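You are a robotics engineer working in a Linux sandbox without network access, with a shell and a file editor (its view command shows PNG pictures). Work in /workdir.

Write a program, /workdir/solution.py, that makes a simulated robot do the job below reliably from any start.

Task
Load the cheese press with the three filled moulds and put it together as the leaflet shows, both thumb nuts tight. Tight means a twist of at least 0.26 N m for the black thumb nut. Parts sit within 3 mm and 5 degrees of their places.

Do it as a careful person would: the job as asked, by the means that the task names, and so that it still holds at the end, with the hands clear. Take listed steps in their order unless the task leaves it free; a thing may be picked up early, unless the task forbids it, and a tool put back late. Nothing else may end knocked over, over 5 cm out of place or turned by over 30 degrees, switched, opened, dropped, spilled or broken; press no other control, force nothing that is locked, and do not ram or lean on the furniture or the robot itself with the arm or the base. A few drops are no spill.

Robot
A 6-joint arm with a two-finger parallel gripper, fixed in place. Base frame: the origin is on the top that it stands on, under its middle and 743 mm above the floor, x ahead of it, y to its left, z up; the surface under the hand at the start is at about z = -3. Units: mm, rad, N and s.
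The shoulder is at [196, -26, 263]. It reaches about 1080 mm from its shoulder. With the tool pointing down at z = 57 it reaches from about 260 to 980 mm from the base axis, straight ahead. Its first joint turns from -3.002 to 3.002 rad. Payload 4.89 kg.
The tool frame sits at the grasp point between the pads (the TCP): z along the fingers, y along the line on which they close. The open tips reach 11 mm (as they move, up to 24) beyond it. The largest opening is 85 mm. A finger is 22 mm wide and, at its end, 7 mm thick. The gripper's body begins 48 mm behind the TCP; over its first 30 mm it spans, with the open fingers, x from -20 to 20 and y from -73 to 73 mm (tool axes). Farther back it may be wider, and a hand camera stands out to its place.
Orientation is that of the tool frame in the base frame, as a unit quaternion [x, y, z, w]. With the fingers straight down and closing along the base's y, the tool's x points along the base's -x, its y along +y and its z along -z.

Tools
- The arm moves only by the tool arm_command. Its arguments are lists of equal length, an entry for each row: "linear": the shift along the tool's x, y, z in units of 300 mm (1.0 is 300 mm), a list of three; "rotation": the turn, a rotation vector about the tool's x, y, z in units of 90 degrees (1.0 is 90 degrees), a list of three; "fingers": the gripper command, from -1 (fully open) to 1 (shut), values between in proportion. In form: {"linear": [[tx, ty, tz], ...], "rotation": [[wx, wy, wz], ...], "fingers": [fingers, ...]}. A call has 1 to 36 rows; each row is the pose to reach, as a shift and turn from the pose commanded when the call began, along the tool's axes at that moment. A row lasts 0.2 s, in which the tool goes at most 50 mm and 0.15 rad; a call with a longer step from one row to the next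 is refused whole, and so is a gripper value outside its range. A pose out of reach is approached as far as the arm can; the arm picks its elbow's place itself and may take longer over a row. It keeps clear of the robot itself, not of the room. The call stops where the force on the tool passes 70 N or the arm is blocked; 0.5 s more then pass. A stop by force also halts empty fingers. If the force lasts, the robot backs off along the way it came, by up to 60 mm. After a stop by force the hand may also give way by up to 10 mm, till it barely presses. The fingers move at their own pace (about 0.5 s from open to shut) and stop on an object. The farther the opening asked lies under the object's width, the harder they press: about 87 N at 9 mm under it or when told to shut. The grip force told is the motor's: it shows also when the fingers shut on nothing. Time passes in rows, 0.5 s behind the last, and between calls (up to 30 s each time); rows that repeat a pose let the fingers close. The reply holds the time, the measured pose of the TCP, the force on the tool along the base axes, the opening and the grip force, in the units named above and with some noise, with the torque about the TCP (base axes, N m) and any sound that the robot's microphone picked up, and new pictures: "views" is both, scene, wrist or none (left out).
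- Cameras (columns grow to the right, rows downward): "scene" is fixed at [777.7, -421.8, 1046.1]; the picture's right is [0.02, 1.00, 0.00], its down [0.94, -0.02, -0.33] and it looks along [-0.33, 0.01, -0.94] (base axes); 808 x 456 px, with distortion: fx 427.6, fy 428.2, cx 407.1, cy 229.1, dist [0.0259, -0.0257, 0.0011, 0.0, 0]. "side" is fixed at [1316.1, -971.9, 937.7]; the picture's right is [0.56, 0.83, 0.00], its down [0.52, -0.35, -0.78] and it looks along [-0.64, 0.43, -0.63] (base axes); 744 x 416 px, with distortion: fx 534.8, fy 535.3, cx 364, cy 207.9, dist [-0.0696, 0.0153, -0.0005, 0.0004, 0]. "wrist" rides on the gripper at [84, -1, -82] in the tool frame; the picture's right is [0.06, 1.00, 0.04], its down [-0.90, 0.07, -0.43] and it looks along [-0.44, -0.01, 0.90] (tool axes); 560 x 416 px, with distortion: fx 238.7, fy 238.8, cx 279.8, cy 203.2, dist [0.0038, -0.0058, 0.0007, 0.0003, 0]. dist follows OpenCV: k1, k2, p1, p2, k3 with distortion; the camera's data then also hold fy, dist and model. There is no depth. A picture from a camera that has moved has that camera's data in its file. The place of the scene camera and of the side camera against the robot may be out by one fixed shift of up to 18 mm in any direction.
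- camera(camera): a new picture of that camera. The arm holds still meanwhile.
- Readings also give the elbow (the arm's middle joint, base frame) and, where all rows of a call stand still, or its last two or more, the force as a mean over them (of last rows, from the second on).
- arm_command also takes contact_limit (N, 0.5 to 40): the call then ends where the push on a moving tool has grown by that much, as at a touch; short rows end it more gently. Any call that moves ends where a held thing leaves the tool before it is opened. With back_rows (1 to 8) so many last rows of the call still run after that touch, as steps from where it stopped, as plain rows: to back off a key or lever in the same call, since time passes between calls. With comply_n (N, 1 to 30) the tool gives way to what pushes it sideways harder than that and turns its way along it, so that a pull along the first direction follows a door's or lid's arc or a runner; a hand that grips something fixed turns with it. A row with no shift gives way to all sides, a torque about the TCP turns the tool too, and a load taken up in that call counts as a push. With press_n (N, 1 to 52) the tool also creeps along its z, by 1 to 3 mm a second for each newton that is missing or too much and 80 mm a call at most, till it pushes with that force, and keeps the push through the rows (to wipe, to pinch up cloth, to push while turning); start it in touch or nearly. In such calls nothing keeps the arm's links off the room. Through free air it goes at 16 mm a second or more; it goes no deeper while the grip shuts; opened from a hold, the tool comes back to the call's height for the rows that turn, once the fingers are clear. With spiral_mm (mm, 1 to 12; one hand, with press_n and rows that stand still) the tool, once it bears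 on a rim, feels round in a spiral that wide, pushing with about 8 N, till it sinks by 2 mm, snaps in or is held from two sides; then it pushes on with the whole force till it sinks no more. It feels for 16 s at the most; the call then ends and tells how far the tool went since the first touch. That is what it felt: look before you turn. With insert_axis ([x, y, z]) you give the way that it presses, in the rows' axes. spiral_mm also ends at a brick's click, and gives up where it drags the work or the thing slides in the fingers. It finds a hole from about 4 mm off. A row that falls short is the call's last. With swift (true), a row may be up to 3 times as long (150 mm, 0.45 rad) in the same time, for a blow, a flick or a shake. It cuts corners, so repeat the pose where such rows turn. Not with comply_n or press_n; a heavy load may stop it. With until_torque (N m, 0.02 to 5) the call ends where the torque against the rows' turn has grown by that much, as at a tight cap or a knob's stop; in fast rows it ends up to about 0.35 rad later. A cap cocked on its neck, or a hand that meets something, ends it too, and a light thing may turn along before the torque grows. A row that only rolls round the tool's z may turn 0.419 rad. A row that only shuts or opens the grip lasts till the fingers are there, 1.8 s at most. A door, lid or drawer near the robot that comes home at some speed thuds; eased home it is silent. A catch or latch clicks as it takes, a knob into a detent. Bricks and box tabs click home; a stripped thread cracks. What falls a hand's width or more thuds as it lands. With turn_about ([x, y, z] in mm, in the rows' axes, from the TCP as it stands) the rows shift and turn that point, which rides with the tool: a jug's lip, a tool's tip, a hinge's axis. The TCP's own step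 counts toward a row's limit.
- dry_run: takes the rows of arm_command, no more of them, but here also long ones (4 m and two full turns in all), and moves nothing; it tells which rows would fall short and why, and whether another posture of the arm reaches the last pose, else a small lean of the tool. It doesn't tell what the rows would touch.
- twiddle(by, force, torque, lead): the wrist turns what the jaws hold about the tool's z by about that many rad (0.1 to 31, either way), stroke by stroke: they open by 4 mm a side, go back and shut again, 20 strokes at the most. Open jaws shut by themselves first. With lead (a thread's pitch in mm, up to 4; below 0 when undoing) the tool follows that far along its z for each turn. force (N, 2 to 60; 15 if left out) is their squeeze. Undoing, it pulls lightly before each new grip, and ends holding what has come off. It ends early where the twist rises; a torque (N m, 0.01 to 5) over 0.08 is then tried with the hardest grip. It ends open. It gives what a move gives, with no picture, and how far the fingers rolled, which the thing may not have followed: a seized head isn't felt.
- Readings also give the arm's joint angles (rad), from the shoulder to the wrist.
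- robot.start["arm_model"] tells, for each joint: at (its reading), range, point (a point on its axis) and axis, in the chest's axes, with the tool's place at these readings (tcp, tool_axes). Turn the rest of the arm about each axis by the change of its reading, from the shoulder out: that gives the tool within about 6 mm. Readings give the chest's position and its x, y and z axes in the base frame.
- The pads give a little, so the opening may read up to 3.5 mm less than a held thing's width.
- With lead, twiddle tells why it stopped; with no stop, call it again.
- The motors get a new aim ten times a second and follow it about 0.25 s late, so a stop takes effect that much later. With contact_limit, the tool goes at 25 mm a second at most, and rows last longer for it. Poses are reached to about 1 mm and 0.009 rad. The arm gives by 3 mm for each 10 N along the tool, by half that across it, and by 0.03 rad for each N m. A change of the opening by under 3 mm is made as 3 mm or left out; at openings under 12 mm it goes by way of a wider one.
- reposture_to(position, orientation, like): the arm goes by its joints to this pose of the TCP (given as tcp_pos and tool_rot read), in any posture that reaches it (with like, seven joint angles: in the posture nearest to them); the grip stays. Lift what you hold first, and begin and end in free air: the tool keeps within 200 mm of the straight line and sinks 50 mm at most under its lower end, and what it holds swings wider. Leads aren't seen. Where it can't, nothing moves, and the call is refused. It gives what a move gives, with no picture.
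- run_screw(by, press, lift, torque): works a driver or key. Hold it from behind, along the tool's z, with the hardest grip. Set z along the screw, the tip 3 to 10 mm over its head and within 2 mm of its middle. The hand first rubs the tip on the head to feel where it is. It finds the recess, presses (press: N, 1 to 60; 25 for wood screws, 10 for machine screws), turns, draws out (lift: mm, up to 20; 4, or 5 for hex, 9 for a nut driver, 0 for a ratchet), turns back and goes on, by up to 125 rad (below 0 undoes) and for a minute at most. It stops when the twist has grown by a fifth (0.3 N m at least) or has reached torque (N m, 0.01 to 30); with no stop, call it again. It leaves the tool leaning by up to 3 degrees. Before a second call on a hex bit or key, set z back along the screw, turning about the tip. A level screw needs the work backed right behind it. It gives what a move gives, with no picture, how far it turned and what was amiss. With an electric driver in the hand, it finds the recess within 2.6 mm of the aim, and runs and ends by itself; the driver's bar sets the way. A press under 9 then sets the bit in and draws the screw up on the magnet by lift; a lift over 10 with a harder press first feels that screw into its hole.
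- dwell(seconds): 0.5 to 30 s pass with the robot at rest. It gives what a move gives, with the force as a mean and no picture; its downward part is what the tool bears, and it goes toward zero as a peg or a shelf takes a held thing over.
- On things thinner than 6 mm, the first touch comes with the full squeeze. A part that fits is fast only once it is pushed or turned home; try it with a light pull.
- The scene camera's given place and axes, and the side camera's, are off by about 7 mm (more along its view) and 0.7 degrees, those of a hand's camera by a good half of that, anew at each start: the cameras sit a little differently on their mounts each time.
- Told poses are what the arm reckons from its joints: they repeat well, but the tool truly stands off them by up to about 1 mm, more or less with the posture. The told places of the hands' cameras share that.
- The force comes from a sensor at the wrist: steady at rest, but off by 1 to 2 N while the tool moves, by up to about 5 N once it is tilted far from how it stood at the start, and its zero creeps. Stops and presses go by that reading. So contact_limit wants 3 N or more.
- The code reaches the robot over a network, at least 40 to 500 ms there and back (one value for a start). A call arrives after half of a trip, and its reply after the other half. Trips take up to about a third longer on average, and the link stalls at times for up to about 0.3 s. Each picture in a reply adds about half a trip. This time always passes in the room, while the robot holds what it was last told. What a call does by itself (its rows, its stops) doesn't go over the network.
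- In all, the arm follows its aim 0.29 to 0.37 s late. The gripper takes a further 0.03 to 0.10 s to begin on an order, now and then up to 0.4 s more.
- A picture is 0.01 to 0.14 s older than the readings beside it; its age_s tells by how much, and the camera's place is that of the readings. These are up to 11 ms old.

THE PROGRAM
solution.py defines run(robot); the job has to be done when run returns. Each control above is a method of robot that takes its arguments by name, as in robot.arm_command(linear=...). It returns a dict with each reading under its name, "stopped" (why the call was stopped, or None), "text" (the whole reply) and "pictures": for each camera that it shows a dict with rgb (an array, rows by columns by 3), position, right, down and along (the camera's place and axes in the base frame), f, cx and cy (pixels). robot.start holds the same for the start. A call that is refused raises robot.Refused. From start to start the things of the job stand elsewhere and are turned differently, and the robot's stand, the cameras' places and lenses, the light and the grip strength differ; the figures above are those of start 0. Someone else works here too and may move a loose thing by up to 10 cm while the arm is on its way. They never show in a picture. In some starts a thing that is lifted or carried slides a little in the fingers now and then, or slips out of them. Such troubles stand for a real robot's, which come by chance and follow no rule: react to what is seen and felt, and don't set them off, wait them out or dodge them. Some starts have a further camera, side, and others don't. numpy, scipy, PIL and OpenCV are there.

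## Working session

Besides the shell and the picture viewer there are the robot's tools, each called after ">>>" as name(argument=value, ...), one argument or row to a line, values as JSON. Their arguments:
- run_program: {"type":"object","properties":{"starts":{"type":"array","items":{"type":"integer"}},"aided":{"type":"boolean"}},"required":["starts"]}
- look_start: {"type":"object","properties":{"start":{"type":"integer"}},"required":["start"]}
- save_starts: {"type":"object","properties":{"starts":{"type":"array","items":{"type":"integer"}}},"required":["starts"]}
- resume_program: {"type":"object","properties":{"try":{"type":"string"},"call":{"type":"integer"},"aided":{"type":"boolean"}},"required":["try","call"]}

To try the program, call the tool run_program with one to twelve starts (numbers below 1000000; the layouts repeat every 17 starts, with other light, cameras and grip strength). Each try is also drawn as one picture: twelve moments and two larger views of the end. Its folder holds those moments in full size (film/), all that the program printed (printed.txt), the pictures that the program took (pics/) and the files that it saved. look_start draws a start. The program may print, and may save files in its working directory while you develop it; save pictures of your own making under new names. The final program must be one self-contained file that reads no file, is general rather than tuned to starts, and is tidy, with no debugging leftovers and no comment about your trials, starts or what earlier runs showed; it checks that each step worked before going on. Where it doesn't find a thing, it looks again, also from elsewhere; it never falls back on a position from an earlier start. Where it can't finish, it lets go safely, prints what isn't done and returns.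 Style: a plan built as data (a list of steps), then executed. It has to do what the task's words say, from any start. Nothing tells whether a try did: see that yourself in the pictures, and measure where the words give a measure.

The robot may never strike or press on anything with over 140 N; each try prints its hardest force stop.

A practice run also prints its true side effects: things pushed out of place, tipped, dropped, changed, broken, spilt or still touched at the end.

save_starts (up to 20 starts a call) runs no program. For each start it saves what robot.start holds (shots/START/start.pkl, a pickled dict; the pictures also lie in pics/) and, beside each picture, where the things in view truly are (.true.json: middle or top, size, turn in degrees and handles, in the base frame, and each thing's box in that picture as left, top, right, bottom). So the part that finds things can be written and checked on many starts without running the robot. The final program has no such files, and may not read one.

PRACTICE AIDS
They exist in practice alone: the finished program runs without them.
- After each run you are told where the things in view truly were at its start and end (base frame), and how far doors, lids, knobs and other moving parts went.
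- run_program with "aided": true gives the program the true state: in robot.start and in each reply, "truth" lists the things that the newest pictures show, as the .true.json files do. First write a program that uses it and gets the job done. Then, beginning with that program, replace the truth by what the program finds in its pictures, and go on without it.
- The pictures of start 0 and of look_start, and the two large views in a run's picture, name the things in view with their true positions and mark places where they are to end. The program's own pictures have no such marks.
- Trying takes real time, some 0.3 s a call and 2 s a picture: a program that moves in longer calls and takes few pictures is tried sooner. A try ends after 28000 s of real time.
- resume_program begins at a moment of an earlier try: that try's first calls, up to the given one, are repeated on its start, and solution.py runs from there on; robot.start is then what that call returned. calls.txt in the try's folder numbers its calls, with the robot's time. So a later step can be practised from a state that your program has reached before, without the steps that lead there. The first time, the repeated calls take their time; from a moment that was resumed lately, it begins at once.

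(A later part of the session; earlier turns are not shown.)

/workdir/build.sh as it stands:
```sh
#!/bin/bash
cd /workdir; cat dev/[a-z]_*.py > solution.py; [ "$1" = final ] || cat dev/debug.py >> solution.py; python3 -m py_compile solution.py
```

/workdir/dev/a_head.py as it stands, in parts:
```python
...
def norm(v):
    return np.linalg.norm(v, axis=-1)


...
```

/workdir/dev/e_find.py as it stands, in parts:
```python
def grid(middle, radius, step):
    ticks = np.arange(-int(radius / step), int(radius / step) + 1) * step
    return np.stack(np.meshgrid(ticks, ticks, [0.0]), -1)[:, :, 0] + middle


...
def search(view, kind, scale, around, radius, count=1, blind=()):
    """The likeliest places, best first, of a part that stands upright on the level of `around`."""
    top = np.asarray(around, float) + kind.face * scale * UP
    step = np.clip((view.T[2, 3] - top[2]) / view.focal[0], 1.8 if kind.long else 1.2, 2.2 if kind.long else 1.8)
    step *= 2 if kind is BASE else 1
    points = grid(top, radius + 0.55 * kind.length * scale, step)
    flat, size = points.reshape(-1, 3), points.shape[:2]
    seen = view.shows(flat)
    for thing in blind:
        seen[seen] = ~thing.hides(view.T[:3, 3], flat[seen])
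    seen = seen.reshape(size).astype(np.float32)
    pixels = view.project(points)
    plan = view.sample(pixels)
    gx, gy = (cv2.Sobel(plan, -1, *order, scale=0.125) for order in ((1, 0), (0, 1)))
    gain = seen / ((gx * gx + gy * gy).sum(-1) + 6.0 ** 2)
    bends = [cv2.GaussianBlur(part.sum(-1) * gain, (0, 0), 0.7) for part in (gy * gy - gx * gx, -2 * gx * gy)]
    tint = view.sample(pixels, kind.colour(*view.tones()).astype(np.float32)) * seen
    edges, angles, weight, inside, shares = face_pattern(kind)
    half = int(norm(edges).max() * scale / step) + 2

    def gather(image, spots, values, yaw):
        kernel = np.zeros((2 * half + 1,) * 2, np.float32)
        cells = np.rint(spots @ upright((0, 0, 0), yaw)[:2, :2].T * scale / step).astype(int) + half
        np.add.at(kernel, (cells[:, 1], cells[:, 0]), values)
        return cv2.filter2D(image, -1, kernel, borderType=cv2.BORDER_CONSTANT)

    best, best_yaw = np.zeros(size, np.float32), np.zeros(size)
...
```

```bash
cd /workdir && cat dev/g_job.py dev/debug.py dev/load.py tmp/show.py
```

```text
# -------------------------------------------------------------------------------------- the job

Step = namedtuple("Step", "action kind x entry seat", defaults=(None, 0.0, 0.0, 0.0))
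RECESS, CURD = 20.0, 62.0
KNOBS = CURD + 38

PLAN = (
    [Step("find_press"), Step("find_parts"), Step("fit", BLOCK, 0.0, 15.5, PLATE)]
    + [Step("fit", MOULD, PITCH * k, PLATE + 18, RECESS) for k in (0, -1, 1)]
    + [Step("fit", FOLLOWER, PITCH * k, RECESS + 60, CURD) for k in (0, -1, 1)]
    + [Step("fit", WOOD, 0.0, POST_TOP + 1, KNOBS)]
    + [Step("fit", SPRING, POST_X * k, POST_TOP + 1, KNOBS + 16) for k in SIGNS]
    + [Step("fit", STEEL, 0.0, POST_TOP + 1, KNOBS + 48)]
    + [Step("fit", NUT, POST_X * k, POST_TOP + 1, KNOBS + 54) for k in SIGNS]
    + [Step("tighten", NUT, POST_X * k) for k in SIGNS]
)


class Job(Cell):
    """The actions of the plan."""

    # Taking a part

    def grips(self, thing):
        """Tool poses that would hold the part, each with a price."""
        kind, scale = thing.kind, thing.scale
        if kind.long:
            yaws, slides = (0, np.pi), np.arange(-40, 41, 10)
        else:
            yaws, slides = np.radians(np.arange(22.5, 360, 45) if kind.period else np.arange(0, 360, 15)), (0,)
        tips = max(kind.tips * scale, 2 if thing.at[2] - self.base.at[2] < 13 * scale else -3)
        for lean in (0, -5, -10, -15, -20, -25, -30, -35, -40, -45, -50):
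            for yaw, slide in itertools.product(yaws, slides):
                slant = np.radians(lean)
                pad = 8.0 if kind is not MOULD else 14.0
                height = tips + pad * np.cos(slant) + 11 * abs(np.sin(slant)) * (kind.long or kind is NUT)
                T = (thing.T @ hand(slide * heading(yaw) + height * UP, yaw, slant)
                     @ pose((0, 0, pad - finger_reach(kind.grip * scale))))
                best = -20 if kind is BLOCK else 10 if kind.long else 0
                yield (8 - lean if lean else 0) + 0.3 * abs(slide - best), T

    def plan_grip(self, thing, step):
        """The best grip, the opening to come with, and two poses to look from on the way."""
        points = self.obstacles(but=thing)
        near = points[norm(points - thing.at) < 260]
        roll = self.arm.reply["joint angles"][6]
        best = (np.inf,)
        for price, T in self.grips(thing):
            if price >= best[0] or not self.linkage.reaches(T, 12):
                continue
            close, far = T @ pose((0, 0, -65)), T @ pose((0 if thing.kind.long else -50, 0, -150))
            far = self.raised(far, 0)
            if not (self.linkage.reaches(close) and self.linkage.reaches(far, 5)):
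                continue
            price += abs(self.linkage.solve(T)[0] - roll) + max(self.arm_cost(U, points) for U in (T, close, far))
            if thing.kind is BLOCK and price < best[0]:
                price += self.plan_seat(thing.moved(inverse(T) @ thing.T), step)[0]
            for spare, extra in ((18, 0), (12, 3), (7, 10)):
                opening = min(thing.kind.grip * thing.scale + spare, WIDE)
                if price + extra < best[0]:
                    fingers, body = np.min([self.gaps(U, opening, near) for U in (T, T @ pose((0, 0, -25)), close)], 0)
                    total = price + extra + 2 * max(0, 5 - fingers) ** 2 + 0.5 * max(0, 12 - body) ** 2
                    if total < best[0]:
                        best = (total, T, opening, close, far)
        if best[0] == np.inf:
            raise Trouble(f"the {thing.kind.name} is out of reach")
        return best

    def nearest(self, kind, at):
        return min((thing for thing in self.loose if thing.kind is kind), key=lambda thing: norm(thing.at - at), default=None)

    def approach(self, step):
        """Comes close over a part of the step's kind and measures it from two places."""
        kind = step.kind
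        for _ in range(6):
            if not self.nearest(kind, self.base.at):
                self.find_parts()
            things = [thing for thing in self.loose if thing.kind is kind]
            if not things:
                break
            plans = [self.plan_grip(thing, step) for thing in things]
            choice = np.argmin([plan[0] for plan in plans])
            self.travel(plans[choice][4], WIDE)
            far = self.look()
            self.scan(far, things[choice].at, 170)
            thing = self.nearest(kind, things[choice].at)
            if not thing or norm(thing.at - things[choice].at) > 40:
                continue
            self.travel(self.plan_grip(thing, step)[3])
            close = self.look()
            others = [other for other in self.loose + self.fixtures() if other is not thing]
            exact = refine(thing, [far, close], tilt=0.05 if kind.long else 0, reaches=(8, 6, 4, 3, 2, 2), others=others)
            if refine(exact, [close], 0.2, 0.2, 0.002, reaches=(2,), others=others).score > 0.45:
                self.loose[self.loose.index(thing)] = exact
                return exact
            self.scan(close, thing.at, 130)
        raise Trouble(f"no {kind.name} was found")

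    def take(self, step):
        thing = self.approach(step)
        kind, arm = thing.kind, self.arm
        _, grip, opening, close, _ = self.plan_grip(thing, step)
        self.travel(close, opening)
        arm.move(grip @ pose((0, 0, -(kind.height - kind.tips) * thing.scale - 14)), step=20.0)
        if not arm.move(grip, step=4.0, contact_limit=8):
            arm.move(close)
            raise Trouble(f"the fingers met something beside the {kind.name}")
        arm.settle(grip, 0.5)
        width = kind.grip * thing.scale
        arm.rest(3, opening=width - kind.squeeze)
        if not -4.5 < arm.opening - width < 3.5 or arm.reply["gripper_force"] < 5:
            arm.rest(3, opening=opening)
            arm.move(close)
            raise Trouble(f"the fingers did not close on the {kind.name}")
        view = self.look()
        self.loose.remove(thing)
        self.held = self.centred(thing.moved(inverse(view.tool) @ thing.T))
        self.held_seen = self.see_held(view, self.held)
        arm.move(grip @ pose((0, 0, -8)), close, step=15.0)

    @staticmethod
    def centred(held):
        """A part in the tool frame, as the closing pads leave it."""
        kind = held.kind
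        across = held.T[1, :3]
        angle = np.arctan2(across[1], across[0])
        if kind.period:
            flat = np.pi / 2 if kind.long else np.pi / 8
            angle -= wrap(angle - flat, kind.period)
        pivot = held.point((0, 0, kind.face))
        turn = np.cross(held.T[:3, :3] @ heading(angle), (0, 1, 0))
        return held.moved(pose(pivot * (1, 0, 1), turn) @ pose(-pivot) @ held.T)

    @staticmethod
    def see_held(view, held, reaches=(4, 3, 2, 2)):
        """Where the picture shows the held part, in the tool frame."""
        pads = np.array([0, 0, finger_reach(view.opening) - 8])

        def trial(x):
            return held.moved(pose(pads + x[:3], x[3:]) @ pose(-pads) @ held.T)

        fit = Fit(held.kind, [view], lambda x, _: inverse(view.T) @ view.tool @ trial(x).matrix,
                  (3, 0.5, 3, 0.005, 0.05, 0.005), reaches)
        seen = trial(fit.x)
        seen.score = fit.support
        return seen

    # Seating it

    def plan_seat(self, held, step):
        """The price of the best way to hold the part in its seat, and the part's turn on the base for it."""
        points = np.vstack([thing.point(thing.kind.skin) for thing in self.fixtures()])
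        opening = held.kind.grip * held.scale + 10
        roll = self.arm.reply["joint angles"][6]
        best = (np.inf, 0.0)
        for turn in (0, np.pi) if held.kind.long else np.radians(np.arange(0, 360, 10)):
            T = self.seat_pose(held, step, turn, step.seat)
            above = self.seat_pose(held, step, turn, step.entry + 25)
            if self.linkage.reaches(T) and self.linkage.reaches(above):
                angle = self.linkage.solve(T)[0]
                price = 5 * abs(angle + 1.5) if held.kind is NUT else abs(angle - roll)
                if price < best[0]:
                    fingers, body = np.min([self.gaps(U, opening, points) for U in (T, above)], 0)
                    price += self.arm_cost(T, points) + 2 * max(0, 4 - fingers) ** 2 + 0.5 * max(0, 16 - body) ** 2
                    best = min(best, (price, turn))
        return best

    def seat_pose(self, held, step, turn, height):
        return self.base.T @ upright(np.array([step.x, 0, height]) * self.base.scale, turn) @ inverse(held.T)

    def check_hold(self, view):
        """Follows a slide of the part in the fingers."""
        seen = self.see_held(view, self.held_seen, (10, 7, 5, 3, 2, 2))
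        kind = seen.kind
        if self.arm.reply["gripper_force"] < 5 or seen.score < 0.3:
            raise Trouble(f"the {kind.name} has left the fingers")
        slide = norm(seen.point(kind.skin) - self.held_seen.point(kind.skin)).max()
        if slide > 1.2:
            self.held = self.held.moved(seen.T @ inverse(self.held_seen.T) @ self.held.T)
            self.held_seen = seen
        return slide <= 1.2

    def check_base(self, view):
        others = list(self.fitted.values()) + ([self.held.moved(view.tool @ self.held.T)] if self.held else [])
        seen = refine(self.base, [view], 3, 0.01, 0.02, reaches=(4, 3, 2, 2), others=others)
        return seen

    def seat(self, step):
        arm, kind, scale = self.arm, step.kind, self.base.scale
        self.check_hold(self.look())
        price, turn = self.plan_seat(self.held, step)
        if price == np.inf:
            raise Trouble(f"the place of the {kind.name} is out of reach")
        for _ in range(3):
            self.travel(self.seat_pose(self.held, step, turn, step.entry + 22))
            view = self.look()
            self.check_base(view)
            if self.check_hold(view):
                break
        entry = self.seat_pose(self.held, step, turn, step.entry + 4)
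        arm.move(entry, step=8.0)
        arm.settle(entry)
        if arm.shift(-11 * UP, step=1.0, contact_limit=5):
            free = (step.entry - step.seat) * scale - 12
            if free < 1 or arm.shift(-free * UP, step=3.0, contact_limit=10):
                arm.shift(-18 * UP, step=1.0, contact_limit=5)
        arm.rest()
        self.felt(step)
        if kind is NUT:
            self.screw()
        view = self.look()
        placed = self.held.moved(view.tool @ self.held.T)
        arm.rest(3, opening=kind.grip * scale + 10)
        self.held = None
        self.fitted[kind, step.x] = placed
        arm.shift(45 * UP, step=15.0)
        view = self.look()
        self.check_base(view)

    def felt(self, step):
        return self.base.local((self.arm.T @ self.held.T)[:3, 3])

    def screw(self):
        for _ in range(4):
            reply = self.arm.note(self.robot.twiddle(by=31, force=15, torque=0.35, lead=1.25))
            if reply["stopped"]:
                break

    def fit(self, step):
        self.take(step)
        self.seat(step)

    def tighten(self, step):
        pass


def run(robot):
    job = Job(robot, [step.kind for step in PLAN if step.action == "fit"])
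    for step in PLAN:
        if step.kind:
            getattr(job, step.action)(step)
        else:
            getattr(job, step.action)()


# ---- development wrapper
import pickle as _pk, time as _tm, sys as _sys, traceback as _tb
np.set_printoptions(suppress=True, linewidth=200, precision=2)
_LOG=[]; _N=[0]; _F=open('dbg.txt','w'); _T=[0]
def _p(*a): print(f'[{_N[0]} {_T[0]:.0f}s]',*a,file=_F,flush=True)
def _d(t): return f"{t.kind.name} {t.at.round(1)} yaw {np.degrees(yaw_of(t.T)):.1f} tilt {np.degrees(tilt_of(t.T)):.1f} sc {t.score:.2f}" if t else None
def _rel(a,b):
    m=a.point((0,0,a.kind.height/2))-b.point((0,0,b.kind.height/2)); return f"d {m.round(2)} r {np.degrees(turn_of(a.T@inverse(b.T))).round(2)} sc {a.score:.2f}"
class _Spy:
    def __init__(s,r): s.r=r; s.start=r.start; s.Refused=r.Refused
    def __getattr__(s,n):
        def call(**k):
            _N[0]+=1; r=getattr(s.r,n)(**k); _T[0]=r.get('time',_T[0])
            if n!='camera':
                known=('time','tcp_pos','tool_rot','wrist_force','moment','opening','gripper_force','joint','elbow','chest')
                extra=[l for l in r['text'].split('\n') if not l.startswith(known)]
                _p('   .',n if n!='arm_command' else len(k['linear']),{a:b for a,b in k.items() if a not in('linear','rotation','fingers')} or '',r['tcp_pos'],'F',r['wrist_force'],'M',r['moment'],'o',r['opening'],r['gripper_force'],('STOP '+str(r['stopped'])) if r['stopped'] else '',extra or '')
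            if 'truth' in r: s.truth=r['truth']
            s.last=r
            return r
        return call
def _wrap(cls,name,after):
    f=getattr(cls,name,None)
    if f is None: return
    def g(self,*a,**k):
        pre=dict(vars(self))
        try: r=f(self,*a,**k)
        except Trouble as e: _p('TROUBLE in',name,e); raise
        after(self,pre,r,*a); return r
    setattr(cls,name,g)
def _pack(t): return t and (t.kind.name,t.T,t.scale,t.score)
def _look(s,pre,v,*a):
    _LOG.append(dict(n=_N[0],tag=_sys._getframe(2).f_code.co_name,pictures=s.robot.last['pictures'],tool=v.tool,T=v.T,opening=v.opening,cast=v.cast,truth=s.robot.last.get('truth'),base=_pack(s.base),leaflet=_pack(s.leaflet),held=_pack(s.held),loose=[_pack(t) for t in s.loose],fitted=[_pack(t) for t in s.fitted.values()]))
_wrap(Cell,'look',_look); _wrap(Cell,'overview',_look)
_wrap(Cell,'calibrate',lambda s,p,r,*a:_p('calib',round(r,2),_d(s.base),round(s.base.scale*290,1),s.mount_error[:3,3],np.degrees(turn_of(s.mount_error))))
_wrap(Cell,'find_parts',lambda s,p,r,*a:_p('leaflet',_d(s.leaflet),'\n   '+'\n   '.join(map(_d,s.loose))))
_wrap(Cell,'scan',lambda s,p,r,*a:_p('scan +',[_d(t) for t in s.loose if t not in p['loose']],'-',[_d(t) for t in p['loose'] if all(norm(t.at-u.at)>20 for u in s.loose)]))
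_wrap(Job,'approach',lambda s,p,r,*a:_p('approach',_d(r)))
_wrap(Job,'plan_grip',lambda s,p,r,*a:_p('  grip',a[0].kind.name,round(r[0],1),*(['lean',round(180-np.degrees(tilt_of(r[1]))),'open',round(r[2])] if len(r)>1 and r[1] is not None else [])))
_wrap(Job,'take',lambda s,p,r,*a:_p('held',_d(s.held),'seen',_rel(s.held_seen,s.held)))
_wrap(Job,'felt',lambda s,p,r,*a:_p('felt',a[0].kind.name,r,'seat',a[0].x,a[0].seat,'F',s.arm.force,s.arm.moment))
_sh=Job.see_held
def _see(view,held,*a,**k):
    r=_sh(view,held,*a,**k); _p('  see_held',_rel(r,held)); return r
Job.see_held=staticmethod(_see)
_rf=refine
def refine(thing,views,*a,**k):
    r=_rf(thing,views,*a,**k); who=_sys._getframe(1).f_code.co_name
    if who not in('scan','<genexpr>','identify'): _p('  refine',who,thing.kind.name,_rel(r,thing))
    return r
_run=run
def run(robot):
    t0=_tm.time()
    try: _run(_Spy(robot))
    except Exception: _p(_tb.format_exc()); print(_tb.format_exc()[-400:])
    finally:
        _p('real',round(_tm.time()-t0),'cpu',round(_tm.process_time())); _pk.dump(_LOG,open('log.pkl','wb'))
import pickle,glob,json,sys,time,os
for f in sorted(glob.glob('/workdir/dev/[a-z]_*.py')): exec(compile(open(f).read(),f,'exec'))
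def reading_pose(r): return pose(r['tcp_pos'],Rotation.from_quat(r['tool_rot']).as_rotvec())
def wrist_views(L):
    V=[]
    for r in L:
        if 'wrist' in r['pictures']:
            v=View(r['pictures']['wrist'],r['opening']); v.tool=reading_pose(r); v.tag=r['tag']; v.truth=r.get('truth'); V.append(v)
    return V
def draw(m,k=3,size=None):
    im=cv2.resize(np.clip(m.view.rgb,0,255).astype(np.uint8),None,fx=k,fy=k,interpolation=cv2.INTER_CUBIC)
    for p,n,o,w in zip(m.pixels,m.normals,m.offset,m.weight):
        a=tuple(np.int32(np.round((p+.5)*k-.5))); b=tuple(np.int32(np.round((p+n*o+.5)*k-.5)))
        cv2.line(im,a,b,(255,255,0),1); cv2.circle(im,a,1,(255,0,255) if w>.4 else (0,255,255),-1)
    if size and len(m.pixels):
        c=(m.pixels.min(0)+m.pixels.max(0))/2*k; h=(np.ptp(m.pixels,axis=0).max()/2+10)*k
        f=size/(2*h); im=cv2.warpAffine(im,np.array([[f,0,-f*(c[0]-h)],[0,f,-f*(c[1]-h)]]),(size,size),flags=cv2.INTER_AREA)
    elif size: im=cv2.resize(im,(size,size))
    return im
def sheet(ims,nc,name='tmp/o.png'):
    ims=list(ims)
    while len(ims)%nc: ims.append(ims[0]*0)
    cv2.imwrite(name,np.vstack([np.hstack(ims[i:i+nc]) for i in range(0,len(ims),nc)])[...,::-1])
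import pickle,sys,numpy as np,cv2
L=pickle.load(open(sys.argv[1]+'/log.pkl','rb'))
idx=eval(sys.argv[2]); sc=float(sys.argv[3]) if len(sys.argv)>3 else 1.4; nc=int(sys.argv[4]) if len(sys.argv)>4 else 2
ims=[]
for i in idx:
    p=list(L[i]['pictures'].values())[0]
    im=cv2.resize(p['rgb'],(int(560*sc),int(416*sc)),interpolation=cv2.INTER_CUBIC).copy()
    cv2.putText(im,f"{i} {L[i]['tag']}",(5,20),0,0.6,(255,255,0),2); ims.append(im)
while len(ims)%nc: ims.append(ims[0]*0)
cv2.imwrite('tmp/o.png',np.vstack([np.hstack(ims[i:i+nc]) for i in range(0,len(ims),nc)])[...,::-1])
```

```bash
cd /workdir && python3 - <<'E'
import re
s=open('dev/e_find.py').read()
s=s.replace("half = int(norm(edges).max() * scale / step) + 2","half = int(max(norm(edges).max(), kind.halo) * scale / step) + 2")
s=s.replace("points = grid(top, radius + 0.55 * kind.length * scale, step)","points = grid(top, radius + max(0.55 * kind.length, kind.halo) * scale, step)")
open('dev/e_find.py','w').write(s)
E
./build.sh
```

```text
(no output)
```

>>> run_program(
  starts=[3],
  aided=true,
)

```text
start 3: the program ran to its end; ended at 857 s after 380 calls; force stops 0; side effects: none; picture: runs/008_start3/film.png
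truly, at the start (base frame, mm): cheese press base middle [524.0, -297.0, 87.0], turned -54.0 degrees; filled cheese mould middle [201.0, -513.0, 35.0], turned 161.0 degrees; blue follower middle [204.0, -577.0, 23.0], turned 73.0 degrees; filled cheese mould middle [275.0, -496.0, 35.0], turned 76.0 degrees; blue follower middle [295.0, -640.0, 19.0], turned -102.0 degrees; filled cheese mould middle [302.0, -392.0, 35.0], turned 28.0 degrees; blue follower middle [430.0, -517.0, 19.0], turned 59.0 degrees; wooden press bar middle [705.0, -123.0, 26.0], turned -50.0 degrees; steel top bar middle [756.0, -81.0, 21.0], turned -50.0 degrees; white drip block middle [643.0, -160.0, 17.0], turned -50.0 degrees; red spring middle [758.0, 175.0, 16.0], turned -145.0 degrees; red spring middle [856.0, -57.0, 24.0], turned 158.0 degrees; black thumb nut middle [718.0, 36.0, 21.0], turned -171.0 degrees; black thumb nut middle [862.0, -129.0, 21.0], turned -120.0 degrees; steel curd tray middle [267.0, -486.0, 4.0], turned 38.0 degrees; cheese press leaflet middle [395.0, -4.0, 122.0], turned 52.0 degrees
truly, at the end (base frame, mm): cheese press base middle [560.0, -274.0, 87.0], turned -68.0 degrees; filled cheese mould middle [533.0, -205.0, 50.0], turned 4.0 degrees; blue follower middle [534.0, -205.0, 85.0], turned -33.0 degrees; filled cheese mould middle [587.0, -341.0, 50.0], turned -88.0 degrees; blue follower middle [587.0, -340.0, 85.0], turned -80.0 degrees; filled cheese mould middle [560.0, -273.0, 50.0], turned 40.0 degrees; blue follower middle [561.0, -273.0, 85.0], turned 61.0 degrees; wooden press bar middle [560.0, -274.0, 117.0], turned -68.0 degrees; steel top bar middle [560.0, -275.0, 163.0], turned -68.0 degrees; white drip block middle [560.0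, -274.0, 19.0], turned -68.0 degrees; red spring middle [609.0, -396.0, 138.0], turned 147.0 degrees; red spring middle [512.0, -153.0, 147.0], turned 110.0 degrees; black thumb nut middle [608.0, -396.0, 176.0], turned 131.0 degrees; black thumb nut middle [498.0, -49.0, 12.0], turned -148.0 degrees; cheese press leaflet middle [395.0, -3.0, 122.0], turned 52.0 degrees; press parts board middle [733.0, -96.0, 10.0], turned 38.0 degrees
```

View /workdir/runs/008_start3/film.png

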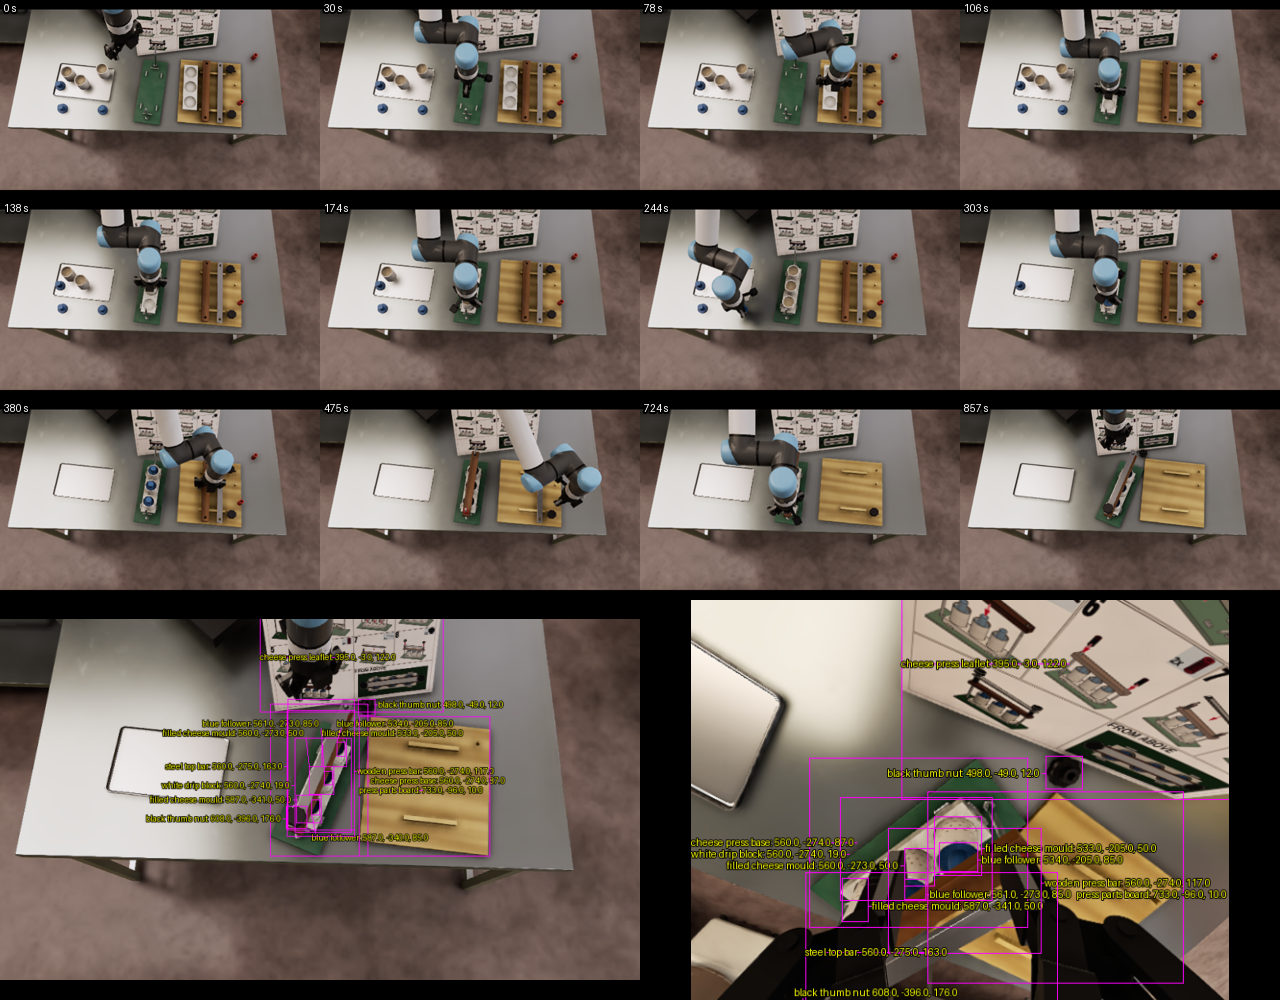

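```bash
cd /workdir && grep -v '   \. [0-9]' runs/008_start3/dbg.txt | grep -v '  grip' | cut -c1-260
```

```text
[12 26s] calib 0.62 press base [ 524.8 -297.1    1.7] yaw 126.5 tilt 0.0 sc 0.00 306.1 [0.49 3.93 5.72] [-0.06 -0.13 -0.32]
[20 42s] calib 0.59 press base [ 524.8 -297.    -4.5] yaw 126.5 tilt 0.0 sc 0.00 312.0 [-0.68  2.17  5.  ] [ 0.02  0.04 -0.36]
[23 50s] leaflet leaflet [467.3 -63.2   1.7] yaw 52.2 tilt 61.5 sc 0.61 
   drip block [ 647.2 -160.2    2.5] yaw 129.7 tilt 0.0 sc 0.91
   mould [ 200.1 -510.1   -1.5] yaw 0.0 tilt 0.0 sc 0.83
   mould [ 303.3 -388.6   -1.5] yaw 0.0 tilt 0.0 sc 0.79
   mould [ 275.  -493.5   -1.5] yaw 0.0 tilt 0.0 sc 0.78
   follower [ 431.2 -514.9   -1.5] yaw 0.0 tilt 0.0 sc 0.67
   follower [ 295.  -639.2   -1.5] yaw 0.0 tilt 0.0 sc 0.62
   follower [ 201.3 -576.2   -1.5] yaw 0.0 tilt 0.0 sc 0.44
   wooden bar [ 708.4 -122.4   13.5] yaw 129.0 tilt 0.0 sc 0.73
   spring [764.4 173.6  -0.5] yaw 0.0 tilt 0.0 sc 0.73
   spring [862.  -55.7  -0.5] yaw 0.0 tilt 0.0 sc 0.69
   steel bar [760.6 -81.   13.5] yaw 129.0 tilt 0.0 sc 0.82
   thumb nut [ 866.2 -131.5   -0.5] yaw 19.3 tilt 0.0 sc 0.83
   thumb nut [723.1  35.8  -0.5] yaw 6.4 tilt 0.0 sc 0.68
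[25 71s] scan + ['drip block [ 643.9 -159.8    2.7] yaw 130.5 tilt 0.5 sc 0.91', 'wooden bar [ 705.1 -122.8   14.4] yaw 129.8 tilt 0.4 sc 0.57', 'steel bar [756.3 -81.1  15.6] yaw 130.0 tilt 0.6 sc 0.55'] - []
[27 78s]   refine approach drip block d [0.01 0.18 0.45] r [ 0.12 -0.04  0.  ] sc 0.91
[27 78s]   refine approach drip block d [0.01 0.07 0.06] r [-0.   -0.    0.01] sc 0.92
[27 78s] approach drip block [ 643.9 -159.6    3.2] yaw 130.6 tilt 0.4 sc 0.91
[32 86s]   see_held d [ 0.01 -0.27 -0.75] r [-0.05  0.2  -0.24] sc 0.83
[33 88s] held drip block [20.5  0.  21.7] yaw -0.0 tilt 180.0 sc 0.91 seen d [ 0.01 -0.27 -0.75] r [-0.05  0.2  -0.24] sc 0.83
[34 88s]   see_held d [ 0.    0.01 -0.07] r [-0.03  0.17 -0.02] sc 0.78
[36 94s]   refine check_base press base d [-0.02 -0.02 -0.  ] r [ 0.    0.   -0.15] sc 0.54
[36 94s]   see_held d [-0.03 -0.01 -0.03] r [-0.04  0.17 -0.  ] sc 0.85
[44 107s] felt drip block [ 0.08 -0.3  10.12] seat 0.0 10.0 F [-0.6  1.1  0.8] [-0.09 -0.25  0.01]
[48 111s]   refine check_base press base d [-0.08 -0.09 -0.  ] r [ 0.    0.   -0.13] sc 0.57
[50 114s] scan + ['mould [ 200.3 -515.2   -2.7] yaw 0.0 tilt 0.0 sc 0.81', 'mould [ 302.6 -392.1   -1.2] yaw 0.0 tilt 0.0 sc 0.79', 'mould [ 275.9 -497.2   -1.1] yaw 0.0 tilt 0.0 sc 0.75'] - []
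[52 116s]   refine approach mould d [0.01 0.09 0.52] r [0. 0. 0.] sc 0.71
[52 116s]   refine approach mould d [ 0.01  0.05 -0.01] r [0. 0. 0.] sc 0.71
[52 116s] approach mould [ 302.6 -392.1   -0.7] yaw 0.0 tilt 0.0 sc 0.71
[57 124s]   see_held d [ 0.47 -0.07 -0.88] r [ 0.15 -0.54  0.  ] sc 0.68
[58 127s] held mould [-0.2 -0.  52. ] yaw 105.5 tilt 179.8 sc 0.71 seen d [ 0.47 -0.07 -0.88] r [ 0.15 -0.54  0.  ] sc 0.68
[59 127s]   see_held d [-0.01 -0.01 -0.94] r [ 0.   -0.93 -0.  ] sc 0.69
[61 130s]   refine check_base press base d [ 0.19  0.12 -0.  ] r [ 0.    0.   -0.07] sc 0.63
[61 130s]   see_held d [ 0.31 -0.09 -0.44] r [-0.07 -0.03 -0.  ] sc 0.66
[69 144s] felt mould [-0.45 -0.02 18.85] seat 0.0 20.0 F [-0.2 -0.1  0.9] [ 0.01 -0.1   0.02]
[73 148s]   refine check_base press base d [-0.07 -0.21 -0.  ] r [ 0.    0.   -0.07] sc 0.61
[75 151s] scan + ['mould [ 275.6 -496.1   -1.4] yaw 0.0 tilt 0.0 sc 0.85', 'mould [ 200.5 -513.6   -2.4] yaw 0.0 tilt 0.0 sc 0.77', 'follower [ 296.4 -639.8   -2.2] yaw 0.0 tilt 0.0 sc 0.82', 'follower [ 429.8 -516.3   -2. ] yaw 0.0 tilt 0.0 sc 0.80', 'followe
[77 154s]   refine approach mould d [-0.08 -0.04 -0.04] r [0. 0. 0.] sc 0.74
[77 154s]   refine approach mould d [-0.03 -0.03 -0.02] r [0. 0. 0.] sc 0.69
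[77 154s] approach mould [ 275.5 -496.2   -1.5] yaw 0.0 tilt 0.0 sc 0.74
[83 163s]   see_held d [ 0.13 -0.11 -1.68] r [-0.12 -1.21 -0.  ] sc 0.60
[84 166s] held mould [ 0.2  0.  52.9] yaw 59.9 tilt 180.0 sc 0.74 seen d [ 0.13 -0.11 -1.68] r [-0.12 -1.21 -0.  ] sc 0.60
[85 166s]   see_held d [ 0.09 -0.04 -0.53] r [-0.09 -0.22 -0.  ] sc 0.56
[88 175s]   refine check_base press base d [-0.02  0.35  0.  ] r [ 0.    0.   -0.29] sc 0.51
[88 175s]   see_held d [ 0.63 -0.13  0.62] r [0.12 0.3  0.  ] sc 0.56
[96 189s] felt mould [-67.79   0.54  19.04] seat -68.0 20.0 F [-0.1 -0.3  0.4] [0.05 0.03 0.02]
[100 193s]   refine check_base press base d [-0.21  0.16 -0.  ] r [ 0.    0.   -0.24] sc 0.52
[102 197s] scan + ['mould [ 201.5 -513.3   -0.4] yaw 0.0 tilt 0.0 sc 0.89', 'follower [ 204.9 -577.8    0.4] yaw 0.0 tilt 0.0 sc 0.80', 'follower [ 296.3 -640.1   -2.1] yaw 0.0 tilt 0.0 sc 0.79'] - []
[104 199s]   refine approach mould d [-0.2   0.13  1.03] r [0. 0. 0.] sc 0.76
[104 199s]   refine approach mould d [-0.05  0.11  0.05] r [0. 0. 0.] sc 0.72
[104 199s] approach mould [ 201.3 -513.1    0.7] yaw 0.0 tilt 0.0 sc 0.76
[109 207s]   see_held d [-0.78  0.19  0.34] r [-0.02 -0.81 -0.  ] sc 0.62
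[110 210s] held mould [-0.1 -0.  52.2] yaw -120.1 tilt 179.9 sc 0.76 seen d [-0.78  0.19  0.34] r [-0.02 -0.81 -0.  ] sc 0.62
[111 210s]   see_held d [-0.12  0.08  0.29] r [-0.03  0.07 -0.  ] sc 0.63
[113 216s]   refine check_base press base d [-0.04  0.3  -0.  ] r [0.   0.   0.04] sc 0.54
[113 216s]   see_held d [ 0.71 -0.23 -3.23] r [0.11 1.19 0.  ] sc 0.61
[115 217s]   refine check_base press base d [ 0.23  0.04 -0.  ] r [0.   0.   0.01] sc 0.58
[115 217s]   see_held d [ 0.07 -0.01 -0.24] r [ 0.05 -0.1  -0.  ] sc 0.64
[122 228s] felt mould [68.14 -0.08 28.2 ] seat 68.0 20.0 F [-1.5  2.  -1.9] [0.16 0.08 0.03]
[126 232s]   refine check_base press base d [-0.29  0.23 -0.  ] r [0.   0.   0.01] sc 0.56
[128 235s] scan + ['follower [ 430.5 -516.8   -2.7] yaw 0.0 tilt 0.0 sc 0.73'] - []
[130 237s]   refine approach follower d [ 0.12 -0.24 -1.16] r [0. 0. 0.] sc 0.78
[130 237s]   refine approach follower d [ 0.05 -0.01 -0.  ] r [0. 0. 0.] sc 0.80
[130 237s] approach follower [ 430.7 -517.    -3.9] yaw 0.0 tilt 0.0 sc 0.78
[138 249s]   see_held d [-0.3  -0.19 -0.75] r [ 0.02 -0.3  -0.  ] sc 0.56
[139 251s] held follower [ 0.4 -0.  49.7] yaw 75.2 tilt 179.9 sc 0.78 seen d [-0.3  -0.19 -0.75] r [ 0.02 -0.3  -0.  ] sc 0.56
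[140 251s]   see_held d [ 0.06 -0.02 -0.24] r [ 0.01 -0.22  0.  ] sc 0.58
[142 255s]   refine check_base press base d [-0.17 -0.57 -0.  ] r [ 0.   0.  -0.1] sc 0.58
[142 255s]   see_held d [ 0.16 -0.06 -0.28] r [-0.01 -0.01 -0.  ] sc 0.62
[151 271s] felt follower [ 0.07  0.04 62.53] seat 0.0 62.0 F [ 0.3 -0.1  1. ] [0.07 0.04 0.03]
[155 274s]   refine check_base press base d [ 0.24 -0.13 -0.  ] r [ 0.    0.   -0.05] sc 0.59
[157 278s] scan + ['follower [ 203.4 -577.3   -1.8] yaw 0.0 tilt 0.0 sc 0.75', 'follower [ 296.  -640.    -2.9] yaw 0.0 tilt 0.0 sc 0.75'] - []
[159 280s]   refine approach follower d [-0.03 -0.21 -1.34] r [0. 0. 0.] sc 0.78
[159 280s]   refine approach follower d [ 0.02 -0.01 -0.01] r [0. 0. 0.] sc 0.77
[159 280s] approach follower [ 296.  -640.2   -4.3] yaw 0.0 tilt 0.0 sc 0.78
[164 289s]   see_held d [ 0.32 -0.16 -0.95] r [ 0.01 -0.65 -0.  ] sc 0.53
[165 291s] held follower [ 0.5  0.  49.9] yaw 59.8 tilt 179.6 sc 0.78 seen d [ 0.32 -0.16 -0.95] r [ 0.01 -0.65 -0.  ] sc 0.53
[166 291s]   see_held d [ 0.24 -0.03 -0.38] r [ 0.01 -0.08 -0.  ] sc 0.59
[168 297s]   refine check_base press base d [-0.38  0.61 -0.  ] r [ 0.    0.   -0.17] sc 0.63
[168 297s]   see_held d [ 0.42 -0.02 -0.55] r [-0.01  0.39 -0.  ] sc 0.63
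[177 313s] felt follower [-67.59  -0.42  62.28] seat -68.0 62.0 F [ 0.  -0.1  0.9] [ 0.07 -0.03  0.03]
[181 316s]   refine check_base press base d [-0.48  0.34 -0.  ] r [ 0.   0.  -0.1] sc 0.56
[183 321s] scan + ['follower [ 204.5 -577.3   -1.1] yaw 0.0 tilt 0.0 sc 0.78'] - []
[185 323s]   refine approach follower d [-0.04  0.05  0.19] r [0. 0. 0.] sc 0.78
[185 323s]   refine approach follower d [-0.03  0.01 -0.  ] r [0. 0. 0.] sc 0.74
[185 323s] approach follower [ 204.4 -577.3   -0.9] yaw 0.0 tilt 0.0 sc 0.78
[190 332s]   see_held d [-0.14 -0.21 -0.96] r [ 0.05 -0.4  -0.  ] sc 0.47
[191 334s] held follower [ 0.2 -0.  49.8] yaw 60.0 tilt 179.7 sc 0.78 seen d [-0.14 -0.21 -0.96] r [ 0.05 -0.4  -0.  ] sc 0.47
[192 334s]   see_held d [ 0.41 -0.03 -0.58] r [ 0.04 -0.09  0.  ] sc 0.56
[194 340s]   refine check_base press base d [ 0.93  0.13 -0.  ] r [0.   0.   0.06] sc 0.68
[194 340s]   see_held d [ 3.15 -0.21 -0.68] r [ 0.01  5.29 -0.  ] sc 0.38
[196 342s]   refine check_base press base d [ 0.79  0.3  -0.  ] r [0.   0.   0.09] sc 0.71
[196 342s]   see_held d [-0.49 -0.09  0.97] r [ 0.03  0.64 -0.  ] sc 0.34
[198 343s]   refine check_base press base d [ 0.99  0.19 -0.  ] r [0.   0.   0.09] sc 0.72
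[198 343s]   see_held d [-0.   -0.12  0.6 ] r [ 0.03  0.59 -0.  ] sc 0.34
[207 359s] felt follower [67.32 -0.73 63.13] seat 68.0 62.0 F [ 1.7 -1.9  2.3] [-0.09 -0.13  0.01]
[211 362s]   refine check_base press base d [ 0.54  0.32 -0.  ] r [0.   0.   0.07] sc 0.69
[213 368s] scan + ['wooden bar [ 705.3 -123.    16. ] yaw 129.8 tilt 0.2 sc 0.59', 'spring [860.6 -55.7   0.4] yaw 0.0 tilt 0.0 sc 0.86', 'steel bar [756.3 -80.1  15.1] yaw 129.9 tilt 0.2 sc 0.65', 'thumb nut [718.6  37.6   3.1] yaw 9.0 tilt 0.0 sc 0.79'] - []
[215 374s]   refine approach wooden bar d [ 0.11 -0.26 -0.46] r [-0.17  0.01 -0.06] sc 0.57
[215 374s]   refine approach wooden bar d [ 0.01 -0.05  0.  ] r [ 0.   -0.   -0.02] sc 0.55
[215 374s] approach wooden bar [ 705.4 -123.3   15.5] yaw 129.8 tilt 0.2 sc 0.57
[220 382s]   see_held d [-0.02 -0.32 -0.39] r [-0.01 -1.11  0.04] sc 0.55
[221 384s] held wooden bar [-10.4   0.   24.9] yaw -0.0 tilt 179.9 sc 0.57 seen d [-0.02 -0.32 -0.39] r [-0.01 -1.11  0.04] sc 0.55
[222 384s]   see_held d [0.02 0.04 0.85] r [ 0.    1.01 -0.13] sc 0.73
[224 388s]   refine check_base press base d [ 0.08 -0.25 -0.  ] r [0.   0.   0.02] sc 0.83
[224 388s]   see_held d [ 0.    0.06 -0.02] r [ 0.   -0.05 -0.02] sc 0.80
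[233 407s] felt wooden bar [  0.05  -0.24 101.05] seat 0.0 100.0 F [-0.5 -0.7  0.7] [0.22 0.   0.02]
[237 411s]   refine check_base press base d [ 0.31 -0.18  0.  ] r [ 0.    0.   -0.03] sc 0.68
[239 415s] scan + ['spring [758.4 176.3  -0.2] yaw 0.0 tilt 0.0 sc 0.93', 'thumb nut [719.1  36.2   2.7] yaw 8.8 tilt 0.0 sc 0.67'] - []
[241 419s]   refine approach spring d [ 0.43 -0.08 -4.64] r [0. 0. 0.] sc 0.87
[241 419s]   refine approach spring d [-0.02 -0.07 -0.01] r [0. 0. 0.] sc 0.85
[241 419s] approach spring [758.8 176.2  -4.8] yaw 0.0 tilt 0.0 sc 0.87
[246 428s]   see_held d [-0.17 -0.03 -0.31] r [ 0.02  0.21 -0.  ] sc 0.64
[247 430s] held spring [ 0.5 -0.  39.2] yaw 179.6 tilt 179.9 sc 0.87 seen d [-0.17 -0.03 -0.31] r [ 0.02  0.21 -0.  ] sc 0.64
[248 430s]   see_held d [-0.31 -0.04  0.12] r [ 0.02 -0.71  0.  ] sc 0.60
[250 436s]   refine check_base press base d [-0.46  0.   -0.  ] r [ 0.    0.   -0.06] sc 0.67
[250 436s]   see_held d [-0.47 -0.11  0.03] r [ 0.02 -0.52 -0.  ] sc 0.62
[259 455s] felt spring [-121.7    -0.23  112.97] seat -122.0 116.0 F [-0.1  0.   2.2] [0.07 0.   0.01]
[263 458s]   refine check_base press base d [-0.86  0.6   0.  ] r [0.   0.   0.05] sc 0.64
[265 463s] scan + ['spring [856.3 -56.6   1.1] yaw 0.0 tilt 0.0 sc 0.83', 'thumb nut [ 863.  -129.7    1.5] yaw 14.8 tilt 0.0 sc 0.82'] - []
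[267 467s]   refine approach spring d [-0.4   0.33  4.17] r [0. 0. 0.] sc 0.86
[267 467s]   refine approach spring d [0.02 0.07 0.  ] r [0. 0. 0.] sc 0.86
[267 467s] approach spring [855.9 -56.3   5.2] yaw 0.0 tilt 0.0 sc 0.86
[272 475s]   see_held d [-0.26 -0.11  0.65] r [ 0.02 -0.18  0.  ] sc 0.64
[273 478s] held spring [-0.2  0.  40.3] yaw 165.1 tilt 180.0 sc 0.86 seen d [-0.26 -0.11  0.65] r [ 0.02 -0.18  0.  ] sc 0.64
[274 478s]   see_held d [-0.54 -0.05  0.48] r [ 0.02 -0.16  0.  ] sc 0.63
[276 483s]   refine check_base press base d [ 1.37 -0.66 -0.  ] r [0.   0.   0.32] sc 0.67
[276 483s]   see_held d [-0.58 -0.03  0.27] r [ 0.01 -0.27  0.  ] sc 0.59
[285 501s] felt spring [121.2   -0.31 116.46] seat 122.0 116.0 F [ 0.5 -0.6  2.6] [0.06 0.   0.01]
[289 505s]   refine check_base press base d [ 0.62 -0.51 -0.  ] r [0.   0.   0.12] sc 0.62
[291 508s] scan + ['steel bar [756.6 -81.   16. ] yaw 129.8 tilt 0.7 sc 0.69', 'thumb nut [ 865.1 -129.9    1. ] yaw 14.4 tilt 0.0 sc 0.78', 'thumb nut [718.3  37.3   1.9] yaw 9.0 tilt 0.0 sc 0.76'] - []
[293 512s]   refine approach steel bar d [ 0.59 -0.31 -0.9 ] r [ 0.39 -0.32 -0.03] sc 0.71
[293 512s]   refine approach steel bar d [ 0.09  0.04 -0.03] r [ 0.    0.   -0.04] sc 0.71
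[293 512s] approach steel bar [757.2 -81.3  15.1] yaw 129.8 tilt 0.9 sc 0.71
[300 522s]   see_held d [-0.05 -0.03 -1.  ] r [ 0.   -2.45 -0.16] sc 0.80
[301 525s] held steel bar [-10.1   0.   20.5] yaw -0.0 tilt 179.8 sc 0.71 seen d [-0.05 -0.03 -1.  ] r [ 0.   -2.45 -0.16] sc 0.80
[302 525s]   see_held d [-0.22  0.22  4.83] r [-0.   -0.2   0.22] sc 0.80
[304 530s]   refine check_base press base d [ 0.11 -0.44  0.  ] r [ 0.    0.   -0.03] sc 0.66
[304 530s]   see_held d [ 0.1   0.5  -0.15] r [-0.    0.5  -0.21] sc 0.85
[306 531s]   refine check_base press base d [ 0.3 -0.4  0. ] r [ 0.    0.   -0.01] sc 0.64
[306 531s]   see_held d [0.02 0.13 0.2 ] r [ 0.    0.08 -0.09] sc 0.86
[315 546s] felt steel bar [ -0.51  -0.26 149.79] seat 0.0 148.0 F [ 3.4 -3.4 -3.1] [0.16 0.04 0.01]
[319 550s]   refine check_base press base d [ 0.26 -0.47 -0.  ] r [ 0.    0.   -0.03] sc 0.65
[321 554s] scan + ['thumb nut [719.   36.6   2. ] yaw 9.1 tilt 0.0 sc 0.87'] - []
[323 556s]   refine approach thumb nut d [-0.31  0.17  1.57] r [ 0.    0.   -0.29] sc 0.77
[323 556s]   refine approach thumb nut d [-0.01  0.04  0.01] r [0. 0. 0.] sc 0.73
[323 556s] approach thumb nut [718.7  36.8   3.6] yaw 8.9 tilt 0.0 sc 0.77
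[332 569s]   see_held d [-1.14  0.13 -2.43] r [-0.01 -1.36  0.01] sc 0.27
[333 572s] held thumb nut [ 2.8 -0.  36.4] yaw 157.5 tilt 179.7 sc 0.77 seen d [-1.14  0.13 -2.43] r [-0.01 -1.36  0.01] sc 0.27
[334 572s]   see_held d [-1.33 -0.38  1.14] r [-0.04  0.04  0.02] sc 0.64
[336 577s]   refine check_base press base d [ 0.39 -0.4   0.  ] r [0.   0.   0.04] sc 0.49
[336 577s]   see_held d [ 0.01 -0.13  0.24] r [-0.03  0.22  0.02] sc 0.65
[343 589s] felt thumb nut [-122.04    0.34  159.02] seat -122.0 154.0 F [-1.5  1.6 -0.9] [ 0.08 -0.06  0.04]
[344 658s]    . twiddle {'by': 31, 'force': 15, 'torque': 0.35, 'lead': 1.25} [606.6, -399.3, 202.4] F [-0.5, -0.1, 0.2] M [0.07, -0.08, 0.0] o 56.9 0.0  ['mean force: [-0.2, 0.03, 0.32]', 'fingers rolled: 19.722', 'strokes: 7']
[345 724s]    . twiddle {'by': 31, 'force': 15, 'torque': 0.35, 'lead': 1.25} [607.3, -399.2, 200.3] F [-0.1, 0.4, 0.7] M [-0.02, -0.03, 0.02] o 56.9 0.0  ['mean force: [-0.44, -0.2, 0.57]', 'fingers rolled: 15.708', 'strokes: 6']
[346 784s]    . twiddle {'by': 31, 'force': 15, 'torque': 0.35, 'lead': 1.25} [607.3, -399.0, 199.4] F [-0.2, -0.2, 0.1] M [0.08, -0.04, 0.01] o 56.9 0.0 STOP the twist at the wrist rose to the torque asked for ['mean force: [-0.38, -0.41, -0.51]', 'fingers ro
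[350 787s]   refine check_base press base d [ 0.77  1.16 -0.  ] r [ 0.    0.   -0.07] sc 0.11
[352 791s] scan + ['thumb nut [ 874.8 -111.2    1.8] yaw 13.6 tilt 0.0 sc 0.91'] - ['thumb nut [ 865.1 -129.9    1. ] yaw 14.4 tilt 0.0 sc 0.78']
[354 794s]   refine approach thumb nut d [-0.36 -0.06  2.18] r [ 0.    0.   -0.15] sc 0.82
[354 794s]   refine approach thumb nut d [0.03 0.02 0.01] r [0. 0. 0.] sc 0.78
[354 794s] approach thumb nut [ 874.5 -111.3    4. ] yaw 13.5 tilt 0.0 sc 0.82
[363 807s]   see_held d [ 0.03 -0.09 -0.89] r [-0.   -0.66 -0.  ] sc 0.59
[364 809s] held thumb nut [ 0.3 -0.  31.8] yaw 157.5 tilt 180.0 sc 0.82 seen d [ 0.03 -0.09 -0.89] r [-0.   -0.66 -0.  ] sc 0.59
[365 809s]   see_held d [-0.32 -0.01  0.28] r [ 0.  -0.3  0. ] sc 0.63
[367 815s]   refine check_base press base d [0.64 1.   0.  ] r [ 0.    0.   -0.44] sc 0.05
[367 815s]   see_held d [-0.27 -0.1   0.23] r [-0.   -0.24  0.  ] sc 0.67
[375 831s] felt thumb nut [121.92   0.07 142.34] seat 122.0 154.0 F [-0.6  0.1  0.6] [ 0.02 -0.07  0.02]
[376 852s]    . twiddle {'by': 31, 'force': 15, 'torque': 0.35, 'lead': 1.25} [446.8, -191.7, 176.0] F [-0.1, 0.2, 0.8] M [0.0, -0.03, 0.02] o 0.0 61.3 STOP the grip shut on nothing ['mean force: [-0.08, 0.37, 0.84]', 'heard: thud', 'fingers rolled: 4.189', 's
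[380 856s]   refine check_base press base d [0.01 0.74 0.  ] r [ 0.    0.   -0.85] sc 0.07
[380 856s] real 1134 cpu 54
```

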